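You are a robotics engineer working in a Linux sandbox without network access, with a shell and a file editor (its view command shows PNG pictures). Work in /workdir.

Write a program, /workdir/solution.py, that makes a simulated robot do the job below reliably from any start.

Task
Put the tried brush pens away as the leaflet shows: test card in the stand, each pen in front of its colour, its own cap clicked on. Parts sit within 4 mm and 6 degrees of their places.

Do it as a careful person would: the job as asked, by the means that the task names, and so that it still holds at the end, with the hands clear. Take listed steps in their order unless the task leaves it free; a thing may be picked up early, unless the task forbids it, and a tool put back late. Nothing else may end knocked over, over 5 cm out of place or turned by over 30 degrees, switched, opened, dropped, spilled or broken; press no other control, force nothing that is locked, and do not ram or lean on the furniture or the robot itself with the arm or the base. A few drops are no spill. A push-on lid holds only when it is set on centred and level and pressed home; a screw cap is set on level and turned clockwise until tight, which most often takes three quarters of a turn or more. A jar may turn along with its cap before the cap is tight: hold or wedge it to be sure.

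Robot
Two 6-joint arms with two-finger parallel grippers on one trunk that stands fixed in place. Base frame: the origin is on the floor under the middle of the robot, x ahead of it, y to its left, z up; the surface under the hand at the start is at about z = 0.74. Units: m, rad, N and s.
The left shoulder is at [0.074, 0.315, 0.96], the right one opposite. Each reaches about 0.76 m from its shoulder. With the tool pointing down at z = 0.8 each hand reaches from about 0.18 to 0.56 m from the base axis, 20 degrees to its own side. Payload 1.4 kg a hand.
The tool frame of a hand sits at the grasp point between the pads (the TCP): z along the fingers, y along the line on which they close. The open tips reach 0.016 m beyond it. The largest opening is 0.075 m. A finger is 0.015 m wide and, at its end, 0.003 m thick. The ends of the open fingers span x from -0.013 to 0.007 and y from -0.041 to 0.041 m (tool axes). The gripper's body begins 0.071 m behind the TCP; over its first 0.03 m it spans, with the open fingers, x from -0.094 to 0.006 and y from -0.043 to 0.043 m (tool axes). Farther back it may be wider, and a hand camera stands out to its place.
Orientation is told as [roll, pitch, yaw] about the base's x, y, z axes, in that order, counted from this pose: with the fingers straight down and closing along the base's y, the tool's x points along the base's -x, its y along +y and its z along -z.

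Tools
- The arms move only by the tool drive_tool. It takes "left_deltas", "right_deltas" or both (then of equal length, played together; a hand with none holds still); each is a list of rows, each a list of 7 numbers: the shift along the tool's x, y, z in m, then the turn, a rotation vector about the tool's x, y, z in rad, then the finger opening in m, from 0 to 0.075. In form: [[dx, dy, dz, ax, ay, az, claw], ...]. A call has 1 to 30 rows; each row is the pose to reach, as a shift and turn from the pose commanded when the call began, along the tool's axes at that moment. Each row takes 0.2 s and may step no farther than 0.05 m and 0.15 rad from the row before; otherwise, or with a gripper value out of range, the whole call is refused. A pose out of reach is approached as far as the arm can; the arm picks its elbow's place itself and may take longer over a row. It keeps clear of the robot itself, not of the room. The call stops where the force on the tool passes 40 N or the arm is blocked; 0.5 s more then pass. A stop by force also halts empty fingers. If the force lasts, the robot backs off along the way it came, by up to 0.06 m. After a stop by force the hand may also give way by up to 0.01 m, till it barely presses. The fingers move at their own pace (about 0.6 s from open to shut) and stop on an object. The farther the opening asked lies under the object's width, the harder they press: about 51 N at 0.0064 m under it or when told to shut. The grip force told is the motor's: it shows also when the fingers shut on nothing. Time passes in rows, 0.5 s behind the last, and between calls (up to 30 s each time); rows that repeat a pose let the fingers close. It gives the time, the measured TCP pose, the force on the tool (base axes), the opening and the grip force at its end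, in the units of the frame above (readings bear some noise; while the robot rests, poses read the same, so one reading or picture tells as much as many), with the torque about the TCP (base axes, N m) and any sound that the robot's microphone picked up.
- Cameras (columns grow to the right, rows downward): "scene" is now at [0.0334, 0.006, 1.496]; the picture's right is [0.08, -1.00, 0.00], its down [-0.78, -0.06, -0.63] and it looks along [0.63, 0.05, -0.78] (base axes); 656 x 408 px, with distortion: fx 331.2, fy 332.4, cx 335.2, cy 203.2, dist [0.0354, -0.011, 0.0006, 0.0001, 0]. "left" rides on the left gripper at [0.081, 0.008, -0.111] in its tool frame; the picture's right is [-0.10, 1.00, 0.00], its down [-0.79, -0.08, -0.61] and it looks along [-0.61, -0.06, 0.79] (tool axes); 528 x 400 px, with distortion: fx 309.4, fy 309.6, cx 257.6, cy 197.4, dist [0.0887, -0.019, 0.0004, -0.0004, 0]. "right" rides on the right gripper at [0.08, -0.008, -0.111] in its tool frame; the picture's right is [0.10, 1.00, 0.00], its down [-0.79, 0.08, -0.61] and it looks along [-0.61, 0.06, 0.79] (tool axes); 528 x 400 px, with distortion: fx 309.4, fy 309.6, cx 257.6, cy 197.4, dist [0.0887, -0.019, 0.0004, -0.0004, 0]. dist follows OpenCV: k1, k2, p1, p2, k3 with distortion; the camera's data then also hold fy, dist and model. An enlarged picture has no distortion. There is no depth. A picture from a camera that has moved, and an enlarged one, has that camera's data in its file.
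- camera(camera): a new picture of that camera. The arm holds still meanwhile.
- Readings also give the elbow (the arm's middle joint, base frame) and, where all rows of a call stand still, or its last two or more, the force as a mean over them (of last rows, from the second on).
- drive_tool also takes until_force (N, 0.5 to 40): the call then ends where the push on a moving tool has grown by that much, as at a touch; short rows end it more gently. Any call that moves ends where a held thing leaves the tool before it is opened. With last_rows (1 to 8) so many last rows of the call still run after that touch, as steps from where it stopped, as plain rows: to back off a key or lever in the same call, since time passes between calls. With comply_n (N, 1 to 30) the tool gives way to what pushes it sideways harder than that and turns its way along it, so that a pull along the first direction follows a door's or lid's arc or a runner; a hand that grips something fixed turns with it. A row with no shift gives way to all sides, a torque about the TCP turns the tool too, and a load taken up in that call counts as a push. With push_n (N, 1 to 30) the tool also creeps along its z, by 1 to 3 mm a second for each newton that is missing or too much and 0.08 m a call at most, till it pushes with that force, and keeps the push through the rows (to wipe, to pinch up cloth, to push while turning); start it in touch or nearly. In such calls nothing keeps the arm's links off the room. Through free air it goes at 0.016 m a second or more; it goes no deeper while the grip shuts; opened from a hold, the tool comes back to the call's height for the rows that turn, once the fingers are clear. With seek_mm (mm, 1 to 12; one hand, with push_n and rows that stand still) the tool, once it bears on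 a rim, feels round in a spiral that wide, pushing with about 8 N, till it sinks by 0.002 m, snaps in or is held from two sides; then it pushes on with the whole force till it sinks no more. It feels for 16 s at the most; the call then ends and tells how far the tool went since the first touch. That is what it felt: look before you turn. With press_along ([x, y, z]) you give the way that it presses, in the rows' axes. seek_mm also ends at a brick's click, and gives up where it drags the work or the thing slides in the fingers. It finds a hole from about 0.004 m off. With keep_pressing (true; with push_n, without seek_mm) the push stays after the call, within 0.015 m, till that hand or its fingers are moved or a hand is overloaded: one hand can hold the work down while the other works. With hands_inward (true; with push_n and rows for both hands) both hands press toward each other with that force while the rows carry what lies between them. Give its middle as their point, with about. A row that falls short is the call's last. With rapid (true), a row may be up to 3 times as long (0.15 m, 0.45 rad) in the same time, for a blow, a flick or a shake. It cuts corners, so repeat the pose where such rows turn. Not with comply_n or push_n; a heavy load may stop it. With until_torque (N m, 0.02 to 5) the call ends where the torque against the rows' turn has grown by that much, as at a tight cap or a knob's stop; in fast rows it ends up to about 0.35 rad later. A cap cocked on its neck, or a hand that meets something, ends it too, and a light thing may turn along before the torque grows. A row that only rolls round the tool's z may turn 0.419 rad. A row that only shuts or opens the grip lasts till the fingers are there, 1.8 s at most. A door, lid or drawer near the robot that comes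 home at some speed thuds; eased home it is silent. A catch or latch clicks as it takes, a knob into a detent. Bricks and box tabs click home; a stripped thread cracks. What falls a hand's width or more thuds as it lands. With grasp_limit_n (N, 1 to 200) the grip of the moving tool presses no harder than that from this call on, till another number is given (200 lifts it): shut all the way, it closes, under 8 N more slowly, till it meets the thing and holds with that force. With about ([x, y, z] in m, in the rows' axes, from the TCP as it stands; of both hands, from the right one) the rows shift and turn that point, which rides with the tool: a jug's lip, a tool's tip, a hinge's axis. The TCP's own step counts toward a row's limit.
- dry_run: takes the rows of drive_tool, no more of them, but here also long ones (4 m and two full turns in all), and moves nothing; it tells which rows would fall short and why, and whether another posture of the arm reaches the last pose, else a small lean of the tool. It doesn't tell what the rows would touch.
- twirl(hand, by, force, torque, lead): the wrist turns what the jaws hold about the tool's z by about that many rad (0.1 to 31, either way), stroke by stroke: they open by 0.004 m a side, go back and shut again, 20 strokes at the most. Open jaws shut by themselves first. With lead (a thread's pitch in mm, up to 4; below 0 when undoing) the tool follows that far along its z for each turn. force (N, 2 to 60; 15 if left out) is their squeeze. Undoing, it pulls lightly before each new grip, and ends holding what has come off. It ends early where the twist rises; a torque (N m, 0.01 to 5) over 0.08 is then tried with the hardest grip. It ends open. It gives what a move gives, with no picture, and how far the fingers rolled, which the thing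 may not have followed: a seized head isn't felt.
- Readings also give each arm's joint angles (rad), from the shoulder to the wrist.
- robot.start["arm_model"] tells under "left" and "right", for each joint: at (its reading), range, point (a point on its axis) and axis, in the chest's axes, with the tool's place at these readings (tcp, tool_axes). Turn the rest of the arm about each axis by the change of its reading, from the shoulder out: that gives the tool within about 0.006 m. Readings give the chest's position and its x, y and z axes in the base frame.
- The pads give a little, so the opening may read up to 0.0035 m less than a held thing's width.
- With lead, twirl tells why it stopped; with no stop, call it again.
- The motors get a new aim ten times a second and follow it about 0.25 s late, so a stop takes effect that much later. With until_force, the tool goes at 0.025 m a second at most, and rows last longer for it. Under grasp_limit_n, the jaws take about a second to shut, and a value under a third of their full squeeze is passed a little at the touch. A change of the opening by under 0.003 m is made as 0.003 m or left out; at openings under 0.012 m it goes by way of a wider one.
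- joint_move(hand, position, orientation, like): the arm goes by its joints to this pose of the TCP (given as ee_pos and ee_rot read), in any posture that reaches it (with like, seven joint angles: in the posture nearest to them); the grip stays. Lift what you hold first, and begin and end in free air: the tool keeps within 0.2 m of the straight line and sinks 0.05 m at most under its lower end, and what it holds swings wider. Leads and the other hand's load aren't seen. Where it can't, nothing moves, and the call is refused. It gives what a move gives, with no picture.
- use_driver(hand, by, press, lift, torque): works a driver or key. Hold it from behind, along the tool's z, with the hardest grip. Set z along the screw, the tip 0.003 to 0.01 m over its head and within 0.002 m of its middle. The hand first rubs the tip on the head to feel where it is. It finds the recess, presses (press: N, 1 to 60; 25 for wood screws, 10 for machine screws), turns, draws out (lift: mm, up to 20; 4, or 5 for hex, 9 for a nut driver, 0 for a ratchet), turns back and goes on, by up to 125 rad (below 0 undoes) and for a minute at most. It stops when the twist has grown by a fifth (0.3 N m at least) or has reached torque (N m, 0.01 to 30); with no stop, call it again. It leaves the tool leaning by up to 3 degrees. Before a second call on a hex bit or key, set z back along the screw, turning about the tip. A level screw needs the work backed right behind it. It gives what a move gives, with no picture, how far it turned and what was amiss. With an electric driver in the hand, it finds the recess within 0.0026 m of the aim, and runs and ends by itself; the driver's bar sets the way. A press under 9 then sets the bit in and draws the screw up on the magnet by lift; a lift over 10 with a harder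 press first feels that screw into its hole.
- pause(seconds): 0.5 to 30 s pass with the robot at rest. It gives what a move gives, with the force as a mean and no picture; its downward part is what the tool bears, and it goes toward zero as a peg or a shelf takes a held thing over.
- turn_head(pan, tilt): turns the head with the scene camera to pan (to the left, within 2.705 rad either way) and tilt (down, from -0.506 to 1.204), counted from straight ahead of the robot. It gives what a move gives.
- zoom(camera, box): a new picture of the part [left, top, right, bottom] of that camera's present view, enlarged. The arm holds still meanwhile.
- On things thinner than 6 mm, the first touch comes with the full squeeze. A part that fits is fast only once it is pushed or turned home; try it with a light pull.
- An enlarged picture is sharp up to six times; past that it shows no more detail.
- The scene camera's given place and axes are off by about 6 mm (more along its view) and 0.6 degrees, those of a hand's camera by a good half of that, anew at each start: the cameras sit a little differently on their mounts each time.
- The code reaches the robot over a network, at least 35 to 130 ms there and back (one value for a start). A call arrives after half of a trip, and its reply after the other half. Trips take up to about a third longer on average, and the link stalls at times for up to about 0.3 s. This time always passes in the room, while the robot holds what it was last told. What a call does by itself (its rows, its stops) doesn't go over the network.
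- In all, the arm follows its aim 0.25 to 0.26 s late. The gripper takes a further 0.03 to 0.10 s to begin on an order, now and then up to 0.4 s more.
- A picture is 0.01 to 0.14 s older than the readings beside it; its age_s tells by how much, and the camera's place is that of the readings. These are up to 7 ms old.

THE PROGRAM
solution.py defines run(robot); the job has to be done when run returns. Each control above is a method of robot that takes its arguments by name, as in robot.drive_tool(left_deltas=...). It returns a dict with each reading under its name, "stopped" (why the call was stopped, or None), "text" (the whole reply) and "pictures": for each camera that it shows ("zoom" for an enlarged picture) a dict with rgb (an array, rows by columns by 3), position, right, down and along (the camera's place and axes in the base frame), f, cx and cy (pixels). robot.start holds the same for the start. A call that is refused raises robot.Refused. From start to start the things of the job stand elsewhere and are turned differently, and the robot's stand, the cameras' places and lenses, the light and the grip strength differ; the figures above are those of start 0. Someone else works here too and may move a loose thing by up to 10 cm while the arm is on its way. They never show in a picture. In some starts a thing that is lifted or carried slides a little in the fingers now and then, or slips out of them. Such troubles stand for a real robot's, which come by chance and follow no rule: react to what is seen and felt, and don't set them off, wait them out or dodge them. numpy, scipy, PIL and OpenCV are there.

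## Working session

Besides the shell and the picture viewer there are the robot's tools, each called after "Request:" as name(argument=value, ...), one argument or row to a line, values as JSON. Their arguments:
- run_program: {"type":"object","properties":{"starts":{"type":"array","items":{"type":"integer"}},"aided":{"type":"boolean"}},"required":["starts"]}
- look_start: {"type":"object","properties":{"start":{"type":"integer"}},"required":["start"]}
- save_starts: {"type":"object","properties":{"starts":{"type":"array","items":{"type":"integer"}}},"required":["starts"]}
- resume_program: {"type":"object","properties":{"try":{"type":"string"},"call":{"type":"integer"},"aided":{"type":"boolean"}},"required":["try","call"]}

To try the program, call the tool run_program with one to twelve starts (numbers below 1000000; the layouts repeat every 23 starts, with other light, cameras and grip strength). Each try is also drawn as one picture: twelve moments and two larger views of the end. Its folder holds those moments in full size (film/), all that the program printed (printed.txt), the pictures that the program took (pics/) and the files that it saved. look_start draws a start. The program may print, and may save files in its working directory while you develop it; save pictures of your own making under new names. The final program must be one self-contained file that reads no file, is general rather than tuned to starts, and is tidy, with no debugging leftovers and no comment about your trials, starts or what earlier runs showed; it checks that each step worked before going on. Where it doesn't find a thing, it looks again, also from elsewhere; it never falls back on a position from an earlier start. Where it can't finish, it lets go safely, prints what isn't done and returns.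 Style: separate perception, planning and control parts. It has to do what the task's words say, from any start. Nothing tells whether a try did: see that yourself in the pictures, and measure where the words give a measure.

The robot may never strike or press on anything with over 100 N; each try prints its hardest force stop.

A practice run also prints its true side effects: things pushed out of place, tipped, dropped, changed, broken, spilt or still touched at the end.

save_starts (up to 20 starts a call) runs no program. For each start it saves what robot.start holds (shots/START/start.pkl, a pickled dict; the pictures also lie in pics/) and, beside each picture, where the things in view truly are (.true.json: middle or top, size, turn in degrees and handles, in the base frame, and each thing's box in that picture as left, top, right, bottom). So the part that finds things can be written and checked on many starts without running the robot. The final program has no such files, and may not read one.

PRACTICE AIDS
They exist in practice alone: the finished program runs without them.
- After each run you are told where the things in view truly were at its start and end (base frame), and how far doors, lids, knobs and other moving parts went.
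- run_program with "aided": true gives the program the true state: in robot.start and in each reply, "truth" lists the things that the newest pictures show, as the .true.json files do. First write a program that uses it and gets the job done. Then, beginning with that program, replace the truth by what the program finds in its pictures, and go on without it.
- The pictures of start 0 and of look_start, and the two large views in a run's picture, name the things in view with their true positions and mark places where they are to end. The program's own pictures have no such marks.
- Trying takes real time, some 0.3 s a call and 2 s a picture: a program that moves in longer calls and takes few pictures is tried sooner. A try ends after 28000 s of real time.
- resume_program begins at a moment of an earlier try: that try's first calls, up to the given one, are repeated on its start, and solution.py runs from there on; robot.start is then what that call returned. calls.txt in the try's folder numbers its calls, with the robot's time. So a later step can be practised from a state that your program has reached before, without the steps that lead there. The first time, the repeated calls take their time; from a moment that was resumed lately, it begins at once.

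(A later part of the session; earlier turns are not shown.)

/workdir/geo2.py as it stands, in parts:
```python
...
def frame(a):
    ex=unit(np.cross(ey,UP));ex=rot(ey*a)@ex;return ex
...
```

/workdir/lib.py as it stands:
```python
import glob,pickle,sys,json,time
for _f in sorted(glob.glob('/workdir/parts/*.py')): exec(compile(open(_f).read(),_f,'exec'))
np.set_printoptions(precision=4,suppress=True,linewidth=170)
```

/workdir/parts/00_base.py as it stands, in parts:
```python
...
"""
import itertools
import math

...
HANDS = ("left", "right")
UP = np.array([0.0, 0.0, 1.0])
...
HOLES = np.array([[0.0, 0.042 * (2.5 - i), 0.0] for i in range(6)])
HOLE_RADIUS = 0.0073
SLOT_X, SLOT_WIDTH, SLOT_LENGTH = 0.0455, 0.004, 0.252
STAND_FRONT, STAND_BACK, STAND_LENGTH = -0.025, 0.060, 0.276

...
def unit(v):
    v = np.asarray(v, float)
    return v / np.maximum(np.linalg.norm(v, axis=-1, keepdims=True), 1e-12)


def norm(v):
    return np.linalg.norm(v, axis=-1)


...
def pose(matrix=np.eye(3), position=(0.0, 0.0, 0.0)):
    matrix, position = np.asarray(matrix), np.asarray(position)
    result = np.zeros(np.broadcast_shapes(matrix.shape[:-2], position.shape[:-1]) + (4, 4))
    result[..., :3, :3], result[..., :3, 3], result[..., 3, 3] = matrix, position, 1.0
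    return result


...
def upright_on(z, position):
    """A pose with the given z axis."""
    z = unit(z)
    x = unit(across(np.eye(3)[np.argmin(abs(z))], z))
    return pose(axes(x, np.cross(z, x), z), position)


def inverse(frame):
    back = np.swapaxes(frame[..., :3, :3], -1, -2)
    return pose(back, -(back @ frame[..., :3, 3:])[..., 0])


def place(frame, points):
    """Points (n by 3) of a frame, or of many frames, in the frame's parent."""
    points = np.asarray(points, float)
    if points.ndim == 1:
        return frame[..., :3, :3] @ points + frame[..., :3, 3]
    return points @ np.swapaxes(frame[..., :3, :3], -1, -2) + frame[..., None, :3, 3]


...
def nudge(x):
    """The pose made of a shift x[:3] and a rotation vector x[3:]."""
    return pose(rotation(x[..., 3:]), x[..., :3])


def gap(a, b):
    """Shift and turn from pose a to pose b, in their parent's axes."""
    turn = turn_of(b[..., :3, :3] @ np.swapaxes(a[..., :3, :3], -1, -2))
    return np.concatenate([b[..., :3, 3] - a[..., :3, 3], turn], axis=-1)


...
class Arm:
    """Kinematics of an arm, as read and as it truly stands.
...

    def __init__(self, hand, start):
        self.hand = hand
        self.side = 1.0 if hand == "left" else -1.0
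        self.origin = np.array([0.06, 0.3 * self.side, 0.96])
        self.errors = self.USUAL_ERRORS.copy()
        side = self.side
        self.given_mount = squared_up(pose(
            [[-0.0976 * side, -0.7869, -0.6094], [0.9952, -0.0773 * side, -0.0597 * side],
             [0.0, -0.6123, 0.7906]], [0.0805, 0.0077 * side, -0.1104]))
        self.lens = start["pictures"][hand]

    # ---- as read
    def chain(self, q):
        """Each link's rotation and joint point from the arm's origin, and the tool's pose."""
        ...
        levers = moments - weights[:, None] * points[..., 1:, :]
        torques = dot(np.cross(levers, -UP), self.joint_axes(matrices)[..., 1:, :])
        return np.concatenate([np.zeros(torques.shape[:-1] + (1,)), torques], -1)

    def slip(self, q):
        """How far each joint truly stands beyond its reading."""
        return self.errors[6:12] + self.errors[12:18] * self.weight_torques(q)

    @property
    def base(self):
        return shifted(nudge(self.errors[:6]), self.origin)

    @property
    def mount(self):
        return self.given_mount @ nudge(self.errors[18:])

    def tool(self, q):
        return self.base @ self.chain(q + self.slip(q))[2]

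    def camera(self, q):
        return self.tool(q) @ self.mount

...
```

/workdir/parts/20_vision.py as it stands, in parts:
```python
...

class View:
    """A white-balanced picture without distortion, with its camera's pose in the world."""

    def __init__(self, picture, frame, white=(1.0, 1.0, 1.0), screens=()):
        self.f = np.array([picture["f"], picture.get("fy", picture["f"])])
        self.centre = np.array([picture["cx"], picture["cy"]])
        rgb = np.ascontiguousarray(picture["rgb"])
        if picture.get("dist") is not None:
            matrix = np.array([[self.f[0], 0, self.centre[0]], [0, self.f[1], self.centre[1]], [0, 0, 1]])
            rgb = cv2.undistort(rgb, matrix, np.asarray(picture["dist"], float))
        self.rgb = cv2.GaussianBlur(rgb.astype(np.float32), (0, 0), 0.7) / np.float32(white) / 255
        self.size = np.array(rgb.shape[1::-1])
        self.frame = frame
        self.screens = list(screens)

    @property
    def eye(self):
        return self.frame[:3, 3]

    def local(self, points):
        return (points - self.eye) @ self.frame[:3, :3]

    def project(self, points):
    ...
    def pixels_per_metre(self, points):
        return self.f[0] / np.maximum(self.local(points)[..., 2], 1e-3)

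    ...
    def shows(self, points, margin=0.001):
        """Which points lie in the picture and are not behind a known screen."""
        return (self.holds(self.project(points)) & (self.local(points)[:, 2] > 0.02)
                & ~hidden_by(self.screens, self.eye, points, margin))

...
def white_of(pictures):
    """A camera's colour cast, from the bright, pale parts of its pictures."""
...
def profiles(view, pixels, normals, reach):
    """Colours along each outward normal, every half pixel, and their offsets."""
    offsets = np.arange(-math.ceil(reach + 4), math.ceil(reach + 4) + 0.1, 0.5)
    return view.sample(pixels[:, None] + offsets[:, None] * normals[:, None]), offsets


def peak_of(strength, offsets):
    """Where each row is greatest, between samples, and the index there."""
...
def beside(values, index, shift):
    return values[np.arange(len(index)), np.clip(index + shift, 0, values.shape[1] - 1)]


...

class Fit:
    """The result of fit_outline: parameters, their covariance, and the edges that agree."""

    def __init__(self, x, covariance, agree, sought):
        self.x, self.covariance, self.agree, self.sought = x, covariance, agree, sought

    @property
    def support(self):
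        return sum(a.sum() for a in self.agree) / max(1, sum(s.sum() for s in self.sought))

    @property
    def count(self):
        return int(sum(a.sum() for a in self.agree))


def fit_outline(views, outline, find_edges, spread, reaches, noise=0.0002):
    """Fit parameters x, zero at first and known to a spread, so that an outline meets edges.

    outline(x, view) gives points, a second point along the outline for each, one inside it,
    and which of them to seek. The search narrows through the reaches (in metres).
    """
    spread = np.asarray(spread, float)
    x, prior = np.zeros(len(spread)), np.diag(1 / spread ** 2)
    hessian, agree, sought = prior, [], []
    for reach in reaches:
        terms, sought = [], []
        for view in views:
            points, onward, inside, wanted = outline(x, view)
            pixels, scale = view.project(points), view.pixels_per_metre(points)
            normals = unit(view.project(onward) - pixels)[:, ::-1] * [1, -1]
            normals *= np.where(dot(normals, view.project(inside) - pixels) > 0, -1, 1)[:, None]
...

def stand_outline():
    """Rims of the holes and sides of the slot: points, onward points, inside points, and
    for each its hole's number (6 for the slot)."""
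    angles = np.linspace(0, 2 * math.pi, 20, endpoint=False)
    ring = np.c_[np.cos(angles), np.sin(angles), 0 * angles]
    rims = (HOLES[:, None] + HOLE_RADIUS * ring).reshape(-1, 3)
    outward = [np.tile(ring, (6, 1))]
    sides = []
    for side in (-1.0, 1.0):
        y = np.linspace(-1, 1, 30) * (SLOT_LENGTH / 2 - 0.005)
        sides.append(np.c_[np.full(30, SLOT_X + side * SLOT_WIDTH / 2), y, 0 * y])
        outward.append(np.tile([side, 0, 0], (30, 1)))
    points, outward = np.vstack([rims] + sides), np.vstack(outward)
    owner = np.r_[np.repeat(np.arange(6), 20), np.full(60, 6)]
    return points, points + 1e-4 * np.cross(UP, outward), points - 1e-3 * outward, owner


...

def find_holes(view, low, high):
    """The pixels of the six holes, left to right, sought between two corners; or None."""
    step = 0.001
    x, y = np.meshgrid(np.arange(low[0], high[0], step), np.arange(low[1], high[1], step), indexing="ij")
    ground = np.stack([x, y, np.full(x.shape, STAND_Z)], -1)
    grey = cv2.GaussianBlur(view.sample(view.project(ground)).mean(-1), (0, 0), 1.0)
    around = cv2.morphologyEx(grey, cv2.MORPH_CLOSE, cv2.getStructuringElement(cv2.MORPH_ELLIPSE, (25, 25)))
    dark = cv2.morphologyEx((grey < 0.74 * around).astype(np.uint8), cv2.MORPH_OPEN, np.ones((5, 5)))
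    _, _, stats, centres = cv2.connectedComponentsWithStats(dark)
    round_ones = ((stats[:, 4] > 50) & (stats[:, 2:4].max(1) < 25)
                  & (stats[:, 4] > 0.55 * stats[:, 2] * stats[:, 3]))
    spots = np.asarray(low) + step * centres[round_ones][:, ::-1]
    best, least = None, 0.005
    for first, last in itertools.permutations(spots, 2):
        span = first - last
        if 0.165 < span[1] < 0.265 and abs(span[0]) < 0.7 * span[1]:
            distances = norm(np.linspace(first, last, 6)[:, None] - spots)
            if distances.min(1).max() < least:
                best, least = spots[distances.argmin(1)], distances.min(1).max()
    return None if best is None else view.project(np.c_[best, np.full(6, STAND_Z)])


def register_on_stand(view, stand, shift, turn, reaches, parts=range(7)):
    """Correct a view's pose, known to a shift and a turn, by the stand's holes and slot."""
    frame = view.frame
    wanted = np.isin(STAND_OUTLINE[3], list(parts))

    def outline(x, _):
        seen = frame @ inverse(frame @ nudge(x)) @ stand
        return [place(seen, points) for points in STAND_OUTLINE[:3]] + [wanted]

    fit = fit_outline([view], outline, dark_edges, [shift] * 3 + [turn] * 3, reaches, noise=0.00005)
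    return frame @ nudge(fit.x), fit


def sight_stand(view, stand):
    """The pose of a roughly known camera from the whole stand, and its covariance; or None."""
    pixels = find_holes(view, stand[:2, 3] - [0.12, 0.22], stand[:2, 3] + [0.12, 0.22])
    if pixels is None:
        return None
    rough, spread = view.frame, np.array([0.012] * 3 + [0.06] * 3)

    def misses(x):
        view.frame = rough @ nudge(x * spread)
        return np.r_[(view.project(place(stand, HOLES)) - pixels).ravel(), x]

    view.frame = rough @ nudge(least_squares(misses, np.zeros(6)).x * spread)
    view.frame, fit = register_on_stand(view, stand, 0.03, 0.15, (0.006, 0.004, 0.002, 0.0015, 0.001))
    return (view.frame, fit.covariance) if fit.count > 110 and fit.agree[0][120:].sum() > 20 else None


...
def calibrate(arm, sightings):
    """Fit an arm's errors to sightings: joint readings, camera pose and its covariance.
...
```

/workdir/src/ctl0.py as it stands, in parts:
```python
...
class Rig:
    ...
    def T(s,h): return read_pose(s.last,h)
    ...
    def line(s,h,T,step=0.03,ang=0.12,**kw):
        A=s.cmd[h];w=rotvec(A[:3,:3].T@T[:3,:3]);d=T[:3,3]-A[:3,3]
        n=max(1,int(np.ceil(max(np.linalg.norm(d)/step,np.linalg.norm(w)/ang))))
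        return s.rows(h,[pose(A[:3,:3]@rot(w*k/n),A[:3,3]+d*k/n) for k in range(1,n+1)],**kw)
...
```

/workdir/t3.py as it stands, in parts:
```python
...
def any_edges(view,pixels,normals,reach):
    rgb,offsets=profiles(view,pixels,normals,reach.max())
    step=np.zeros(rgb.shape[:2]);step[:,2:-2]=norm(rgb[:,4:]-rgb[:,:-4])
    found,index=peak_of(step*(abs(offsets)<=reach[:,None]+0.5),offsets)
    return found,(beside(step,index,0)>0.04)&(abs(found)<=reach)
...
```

View /tmp/m.png

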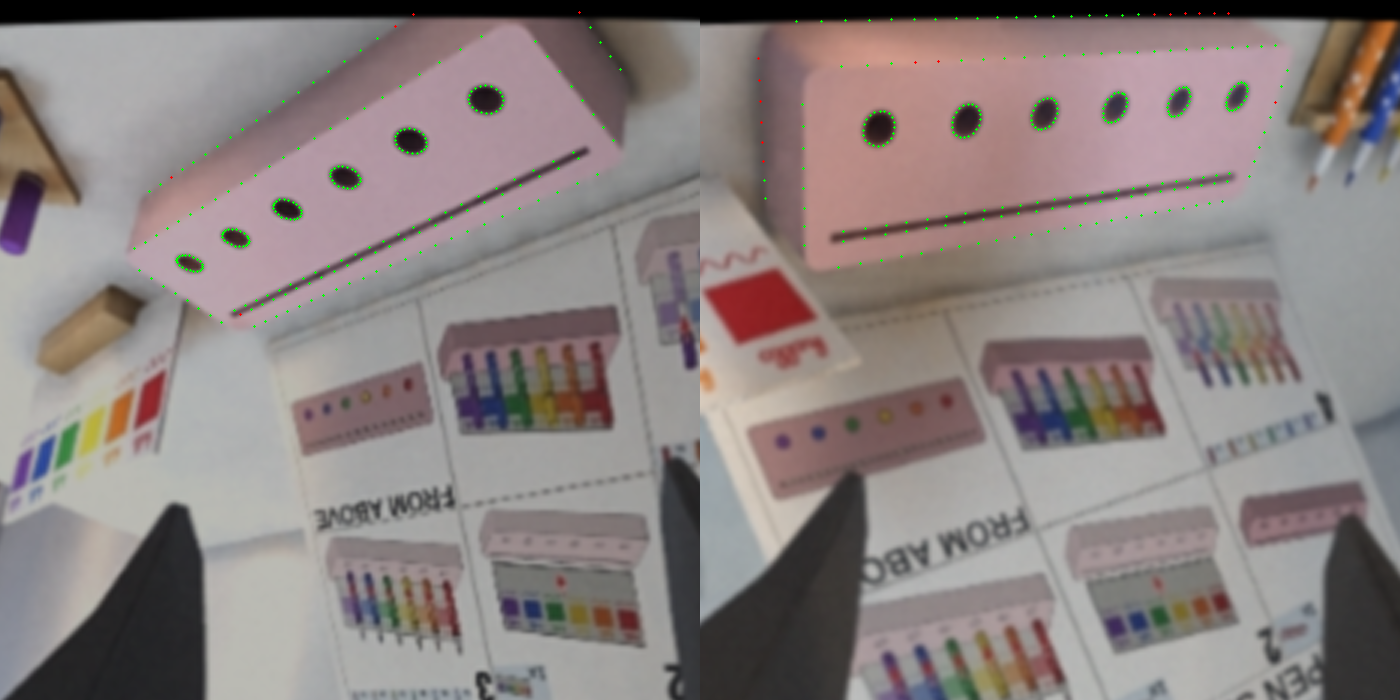

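```bash
cd /workdir; cat > parts/10_shapes.py <<'E'


# ---- shapes, for hiding things in pictures and for keeping clear of them

SIDES = 10


def hull(corners):
    """The planes round some corners, as SIDES rows of normal and offset."""
    planes = np.unique(ConvexHull(corners).equations.round(5), axis=0)
    return planes[np.arange(max(SIDES, len(planes))) % len(planes)]


def box_corners(low, high):
    return np.array(list(itertools.product(*zip(low, high))), float)


def chain_of_balls(start, end, radius, spacing):
    """Rows of centre and radius along a line."""
    count = max(2, int(math.ceil(norm(np.subtract(end, start)) / spacing)) + 1)
    return np.c_[np.linspace(start, end, count), np.full(count, radius)]


class Shape:
    """Convex solids, with balls and points that sample them."""

    def __init__(self, solids=(), balls=()):
        self.solids = np.reshape(solids, (-1, SIDES, 4))
        self.balls = np.reshape(balls, (-1, 4))

    def __add__(self, other):
        return Shape(np.concatenate([self.solids, other.solids]), np.vstack([self.balls, other.balls]))

    def at(self, frame):
        normals = self.solids[..., :3] @ frame[:3, :3].T
        offsets = self.solids[..., 3] - normals @ frame[:3, 3]
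        return Shape(np.concatenate([normals, offsets[..., None]], -1),
                     np.c_[place(frame, self.balls[:, :3]), self.balls[:, 3]])

    def distance(self, points):
        """A lower bound of each point's distance to the solids; negative inside."""
        flat = points.reshape(-1, 3).T.astype(np.float32)
        nearest = np.full(flat.shape[1], 1.0, np.float32)
        for planes in self.solids.astype(np.float32):
            np.minimum(nearest, (planes[:, :3] @ flat + planes[:, 3:]).max(0), out=nearest)
        return nearest.reshape(points.shape[:-1])

    def near(self, points, reach):
        """What lies within reach of the box round some points."""
        low, high = points.min(0), points.max(0)
        outside = np.maximum(np.maximum(low - self.balls[:, :3], self.balls[:, :3] - high), 0)
        nearest = (np.minimum(self.solids[..., :3] * low, self.solids[..., :3] * high).sum(-1)
                   + self.solids[..., 3]).max(-1)
        return Shape(self.solids[nearest < reach], self.balls[norm(outside) < reach + self.balls[:, 3]])

    def clearance(self, frames, obstacles, reach=0.03):
        """The gap to the obstacles with this shape at each frame; true up to the reach."""
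        flat = frames.reshape(-1, 4, 4)
        gaps = np.full(len(flat), reach)
        for first in range(0, len(flat), 64):
            some = flat[first:first + 64]
            points = place(some, self.balls[:, :3])
            close = obstacles.near(points.reshape(-1, 3), reach + self.balls[:, 3].max())
            out = (close.distance(points) - self.balls[:, 3]).min(1)
            back = self.distance(place(inverse(some), close.balls[:, :3])) - close.balls[:, 3]
            gaps[first:first + 64] = np.minimum(out, back.min(1, initial=reach))
        return gaps.reshape(frames.shape[:-2])

    def hides(self, eye, points, margin=0.0):
        """Which points the solids, grown by a margin, hide from the eye."""
        hidden = np.zeros(len(points), bool)
        for planes in self.solids:
            start = planes[:, :3] @ eye + planes[:, 3] - margin
            if start.max() < 0:
                continue
            slope = (points - eye) @ planes[:, :3].T
            cross = -start / np.where(abs(slope) < 1e-9, 1e-9, slope)
            enter = np.where(slope < -1e-9, cross, 0.0).max(1)
            leave = np.where(slope >= -1e-9, cross, 1.0).min(1)
            hidden |= enter < np.minimum(leave, 1.0)
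        return hidden


def block(low, high, spacing=0.015):
    """A box, sampled along its edges."""
    corners = box_corners(low, high)
    edges = [chain_of_balls(a, b, 0.0, spacing) for a, b in itertools.combinations(corners, 2)
             if np.count_nonzero(a - b) == 1]
    return Shape(hull(corners), np.unique(np.vstack(edges).round(5), axis=0))


def rod(start, end, radius):
    """A cylinder with flat ends."""
    length = norm(np.subtract(end, start))
    angles = np.arange(SIDES - 2) * 2 * math.pi / (SIDES - 2)
    ring = np.c_[np.cos(angles), np.sin(angles), 0 * angles]
    planes = np.vstack([np.c_[ring, np.full(len(ring), -radius)], [0, 0, -1, 0], [0, 0, 1, -length]])
    inset = min(radius, length / 2)
    balls = [chain_of_balls([0, 0, inset], [0, 0, length - inset], radius, max(radius, 0.007))]
    balls += [np.c_[ring * radius + [0, 0, z], 0 * angles] for z in (0.0, length)]
    return Shape(planes, np.vstack(balls)).at(upright_on(np.subtract(end, start), start))


FINGER_REACH = 0.012


@functools.lru_cache(maxsize=None)
def fingers_of(millimetres):
    tip = np.array([[x, y, FINGER_REACH] for y in (0.0, 0.003) for x in (0.008, -0.012)])
    root = np.array([[x, y, -0.055] for y in (0.0, 0.030) for x in (0.014, -0.094)])
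    solids, points = [], []
    for side in (1.0, -1.0):
        near, far = ((corners + [0, millimetres / 2000, 0]) * [1, side, 1] for corners in (tip, root))
        solids.append(hull(np.vstack([near, far])))
        for share in (0.0, 0.1, 0.22, 0.4, 0.7):
            a, b, c, d = near + share * (far - near)
            points += [a, b, c, d, (c + d) / 2]
    return Shape(solids, np.c_[points, np.zeros(len(points))])


def fingers(opening):
    """The two fingers in the tool frame."""
    return fingers_of(round(opening * 1000))


@functools.lru_cache(maxsize=None)
def gripper_body_of(half_width):
    return (block([-0.094, -half_width, -0.092], [0.014, half_width, -0.055], 0.06)
            + block([0.074, -0.024, -0.138], [0.106, 0.024, -0.106], 0.05)
            + Shape(hull(box_corners([-0.014, -0.014, -0.134], [0.074, 0.014, -0.118])),
                    chain_of_balls([0.0, 0, -0.126], [0.07, 0, -0.126], 0.012, 0.025))
            + Shape(rod([-0.044, 0, -0.092], [-0.044, 0, -0.17], 0.036).solids,
                    chain_of_balls([-0.044, 0, -0.11], [-0.044, 0, -0.17], 0.036, 0.03)))


def gripper(opening):
    """Fingers, body, camera and motor in the tool frame."""
    return fingers(opening) + gripper_body_of(round(max(0.05, opening / 2 + 0.034), 3))


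LINK_RADII = np.array([0.05, 0.04, 0.048])


def link_ends(arm, q):
    """Start and end of the upper arm, the forearm and the wrist."""
    points = place(arm.base, arm.chain(q + arm.slip(q))[1])
    return points[..., 1:4, :], points[..., 2:5, :]


def arm_shape(arm, q, opening):
    shape = gripper(opening).at(arm.tool(q))
    for start, end, radius in zip(*link_ends(arm, q), LINK_RADII):
        beyond = 0.7 * radius * unit(end - start)
        shape = shape + Shape(rod(start - beyond, end + beyond, radius).solids)
    return shape


def link_clearance(arm, q, obstacles):
    """The gap from the forearm and wrist to the obstacles' solids."""
    starts, ends = link_ends(arm, q)
    shares = np.linspace(0, 1, 7)[:, None]
    fore = starts[..., 1:2, :] + shares * (ends - starts)[..., 1:2, :]
    points = np.concatenate([fore, ends[..., 2:3, :]], -2)
    radii = np.r_[[LINK_RADII[1]] * 6, [LINK_RADII[2]] * 2]
    return (obstacles.near(points.reshape(-1, 3), 0.09).distance(points) - radii).min(-1)
E
python3 - <<'E'
import re
p='/workdir/parts/00_base.py';s=open(p).read()
s=s.replace("import itertools\n","import functools\nimport itertools\n")
s=s.replace("HOLE_RADIUS = 0.0073\nSLOT_X, SLOT_WIDTH, SLOT_LENGTH = 0.0455, 0.004, 0.252\nSTAND_FRONT, STAND_BACK, STAND_LENGTH = -0.025, 0.060, 0.276","HOLE_RADIUS = 0.0073\nSLOT_X, SLOT_WIDTH, SLOT_LENGTH = 0.0457, 0.004, 0.252\nSTAND_FRONT, STAND_BACK, STAND_LENGTH = -0.0251, 0.0606, 0.276")
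s=s.replace("""    def __init__(self, hand, start):
        self.hand = hand""","""    def __init__(self, hand):
        self.hand = hand""").replace("""        self.lens = start["pictures"][hand]\n""","")
open(p,'w').write(s)
p='/workdir/parts/20_vision.py';s=open(p).read()
a=s.index('class View');b=s.index('    @property\n    def eye')
s=s[:a]+'''class View:
    """An enlarged, white-balanced picture, with its camera's pose in the world.

    The screen is the shape of what is known to stand in the way.
    """

    def __init__(self, picture, frame, white=(1.0, 1.0, 1.0), screen=Shape()):
        self.f = picture["f"]
        self.centre = np.array([picture["cx"], picture["cy"]])
        self.rgb = cv2.GaussianBlur(picture["rgb"].astype(np.float32), (0, 0), 0.8) / np.float32(white) / 255
        self.size = np.array(self.rgb.shape[1::-1])
        self.frame = frame
        self.screen = screen

'''+s[b:]
s=s.replace("self.f[0] / np.maximum","self.f / np.maximum")
s=s.replace("""are not behind a known screen.""","""not behind the screen.""").replace("~hidden_by(self.screens, self.eye, points, margin)","~self.screen.hides(self.eye, points, margin)")
s=s.replace('''class Fit:''','''def any_edges(view, pixels, normals, reach):
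    """The strongest change of colour along each normal."""
    rgb, offsets = profiles(view, pixels, normals, reach.max())
    step = np.zeros(rgb.shape[:2])
    step[:, 2:-2] = norm(rgb[:, 4:] - rgb[:, :-4])
    found, index = peak_of(step * (abs(offsets) <= reach[:, None] + 0.5), offsets)
    return found, (beside(step, index, 0) > 0.04) & (abs(found) <= reach)


class Fit:''')
a=s.index('def stand_outline');b=s.index('def find_holes')
s=s[:a]+'''SLOT, BORDER = 6, 7


def stand_outline():
    """Edges on the stand's top: points, onward points, inside points, and to what each
    belongs (a hole's number, SLOT or BORDER)."""
    angles = np.linspace(0, 2 * math.pi, 20, endpoint=False)
    ring = np.c_[np.cos(angles), np.sin(angles), 0 * angles]
    pieces = [(hole + HOLE_RADIUS * ring, ring, i) for i, hole in enumerate(HOLES)]
    for x, side, owner in ((SLOT_X - SLOT_WIDTH / 2, -1, SLOT), (SLOT_X + SLOT_WIDTH / 2, 1, SLOT),
                           (STAND_FRONT, -1, BORDER), (STAND_BACK, 1, BORDER)):
        pieces.append((np.linspace([x, -0.121, 0], [x, 0.121, 0], 30), [[side, 0, 0]] * 30, owner))
    for side in (-1, 1):
        y = side * STAND_LENGTH / 2
        pieces.append((np.linspace([-0.012, y, 0], [0.047, y, 0], 10), [[0, side, 0]] * 10, BORDER))
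    points, outward = (np.vstack([piece[i] for piece in pieces]) for i in (0, 1))
    owners = np.concatenate([[owner] * len(piece) for piece, _, owner in pieces])
    return (points, points + 1e-4 * np.cross(UP, outward), points - 1e-3 * outward), owners


STAND_EDGES, STAND_OWNERS = stand_outline()


'''+s[b:]
a=s.index('def register_on_stand');b=s.index('def sight_stand')
s=s[:a]+'''def register_on_stand(view, stand, shift, turn, reaches):
    """Correct a view's pose, known to a shift and a turn, by the stand's edges.

    The holes and the slot are sought first, then the border too. Returns the last fit.
    """
    given = view.frame

    def outline(x, _):
        seen = given @ inverse(given @ nudge(x)) @ stand
        return [place(seen, points) for points in STAND_EDGES] + [wanted]

    spread = [shift] * 3 + [turn] * 3
    wanted = STAND_OWNERS != BORDER
    fit = fit_outline([view], outline, dark_edges, spread, reaches, noise=0.00005)
    wanted = np.ones_like(wanted)
    fit = fit_outline([view], outline, any_edges, spread, (0.0012, 0.0008), noise=0.00005, start=fit.x)
    view.frame = given @ nudge(fit.x)
    return fit


'''+s[b:]
s=s.replace('''    view.frame, fit = register_on_stand(view, stand, 0.03, 0.15, (0.006, 0.004, 0.002, 0.0015, 0.001))
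    return (view.frame, fit.covariance) if fit.count > 110 and fit.agree[0][120:].sum() > 20 else None''','''    fit = register_on_stand(view, stand, 0.03, 0.15, (0.006, 0.004, 0.002, 0.0015))
    return (view.frame, fit.covariance) if fit.count > 170 else None''')
s=s.replace("def fit_outline(views, outline, find_edges, spread, reaches, noise=0.0002):","def fit_outline(views, outline, find_edges, spread, reaches, noise=0.0002, start=0.0):")
s=s.replace("x, prior = np.zeros(len(spread)), np.diag","x, prior = np.zeros(len(spread)) + start, np.diag")
s=s.replace("Fit parameters x, zero at first and known to a spread,","Fit parameters x, known to be zero within a spread,")
open(p,'w').write(s)
E
cat > t2.py <<'E'
exec(open('lib.py').read())
st=pickle.load(open('shots/0/start.pkl','rb'));V=pickle.load(open('V0.pkl','rb'))
stand=pose(np.eye(3),[0.5325,0.13,0.78])
def und(p):
    K=np.array([[p['f'],0,p['cx']],[0,p['fy'],p['cy']],[0,0,1]]);K2=K.copy();K2[1,1]=p['f'];m=cv2.initUndistortRectifyMap(K,p['dist'],None,K2,(528,400),cv2.CV_32F)
    return dict(p,rgb=cv2.remap(p['rgb'],*m,cv2.INTER_CUBIC,borderMode=cv2.BORDER_REPLICATE))
for h in HANDS:
    arm=Arm(h);S=[];E=[e for e in V if e['h']==h];w=white_of([e['p'] for e in E]);t=time.time();M=[]
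    for e in E:
        q=e['q'];v=View(und(e['p']),arm.camera(q),w,gripper(0.075).at(arm.tool(q)));s=sight_stand(v,stand)
        if s: S.append((q,)+s);M.append(gap(e['C'],s[0]))
    print(h,len(S),time.time()-t,np.sqrt(np.diag(S[0][2])));print('vs sfm',np.mean(M,0)*1e3,np.std(M,0)*1e3);r=calibrate(arm,S);print(r.round(1));print((arm.errors*1e3).round(1))
    Q=np.array([e['q'] for e in E]);C=np.array([e['C'] for e in E]);print('all',np.sqrt((gap(C,arm.camera(Q))**2).mean(0))*1e3)
    for k in range(0,len(S)-5,4):
        arm.errors=Arm.USUAL_ERRORS.copy();calibrate(arm,S[k:k+6]);print('  subset',np.sqrt((gap(C,arm.camera(Q))**2).mean(0))*1e3)
E
timeout 300 python3 t2.py
```

```text
left 6 0.9942092895507812 [0.002  0.0035 0.0012 0.0063 0.0044 0.0032]
vs sfm [-1.6144  0.0579 -0.4468 -0.2168 -3.7102  0.5786] [0.4468 0.0789 0.6184 0.5797 1.9    0.3278]
[0.5 0.3 0.8 0.6 0.5 0.3]
[-14.5   3.4   2.8   1.1  -8.    3.1   5.6  -9.4   6.6 -69.9 -27.2 -57.4  -0.    1.    0.4   8.   15.3  11.6  -1.3  -0.5   1.6   0.4   5.    4.5]
all [1.9901 1.1456 1.2748 3.3989 5.3908 2.7317]
  subset [1.9901 1.1456 1.2748 3.3989 5.3908 2.7317]
right 15 1.0043540000915527 [0.0014 0.0023 0.0008 0.005  0.0036 0.0021]
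vs sfm [-0.5196 -0.427  -1.9147  1.0663 -5.1848  1.7753] [2.3242 0.5923 1.3583 1.4948 6.6961 2.5352]
[1.4 1.3 0.7 1.6 1.3 0.9 0.6 0.8 0.7 0.9 1.5 1.  1.1 0.6 0.8]
[  5.9   2.1  -0.8   0.2 -14.9   4.6   8.2   7.3  -8.   19.3 -32.5 -13.5   0.    0.8   0.1   7.2  16.6  11.3  -0.3  -1.   -2.2   4.9   3.6   2.9]
all [1.0089 0.6881 1.2555 1.8764 4.9926 2.5884]
  subset [1.0765 1.5173 1.3121 1.6735 4.3165 2.4344]
  subset [1.2864 0.9701 1.0641 1.7545 2.1936 2.3031]
  subset [1.9873 1.0919 2.0419 2.3607 7.0455 3.271 ]
```

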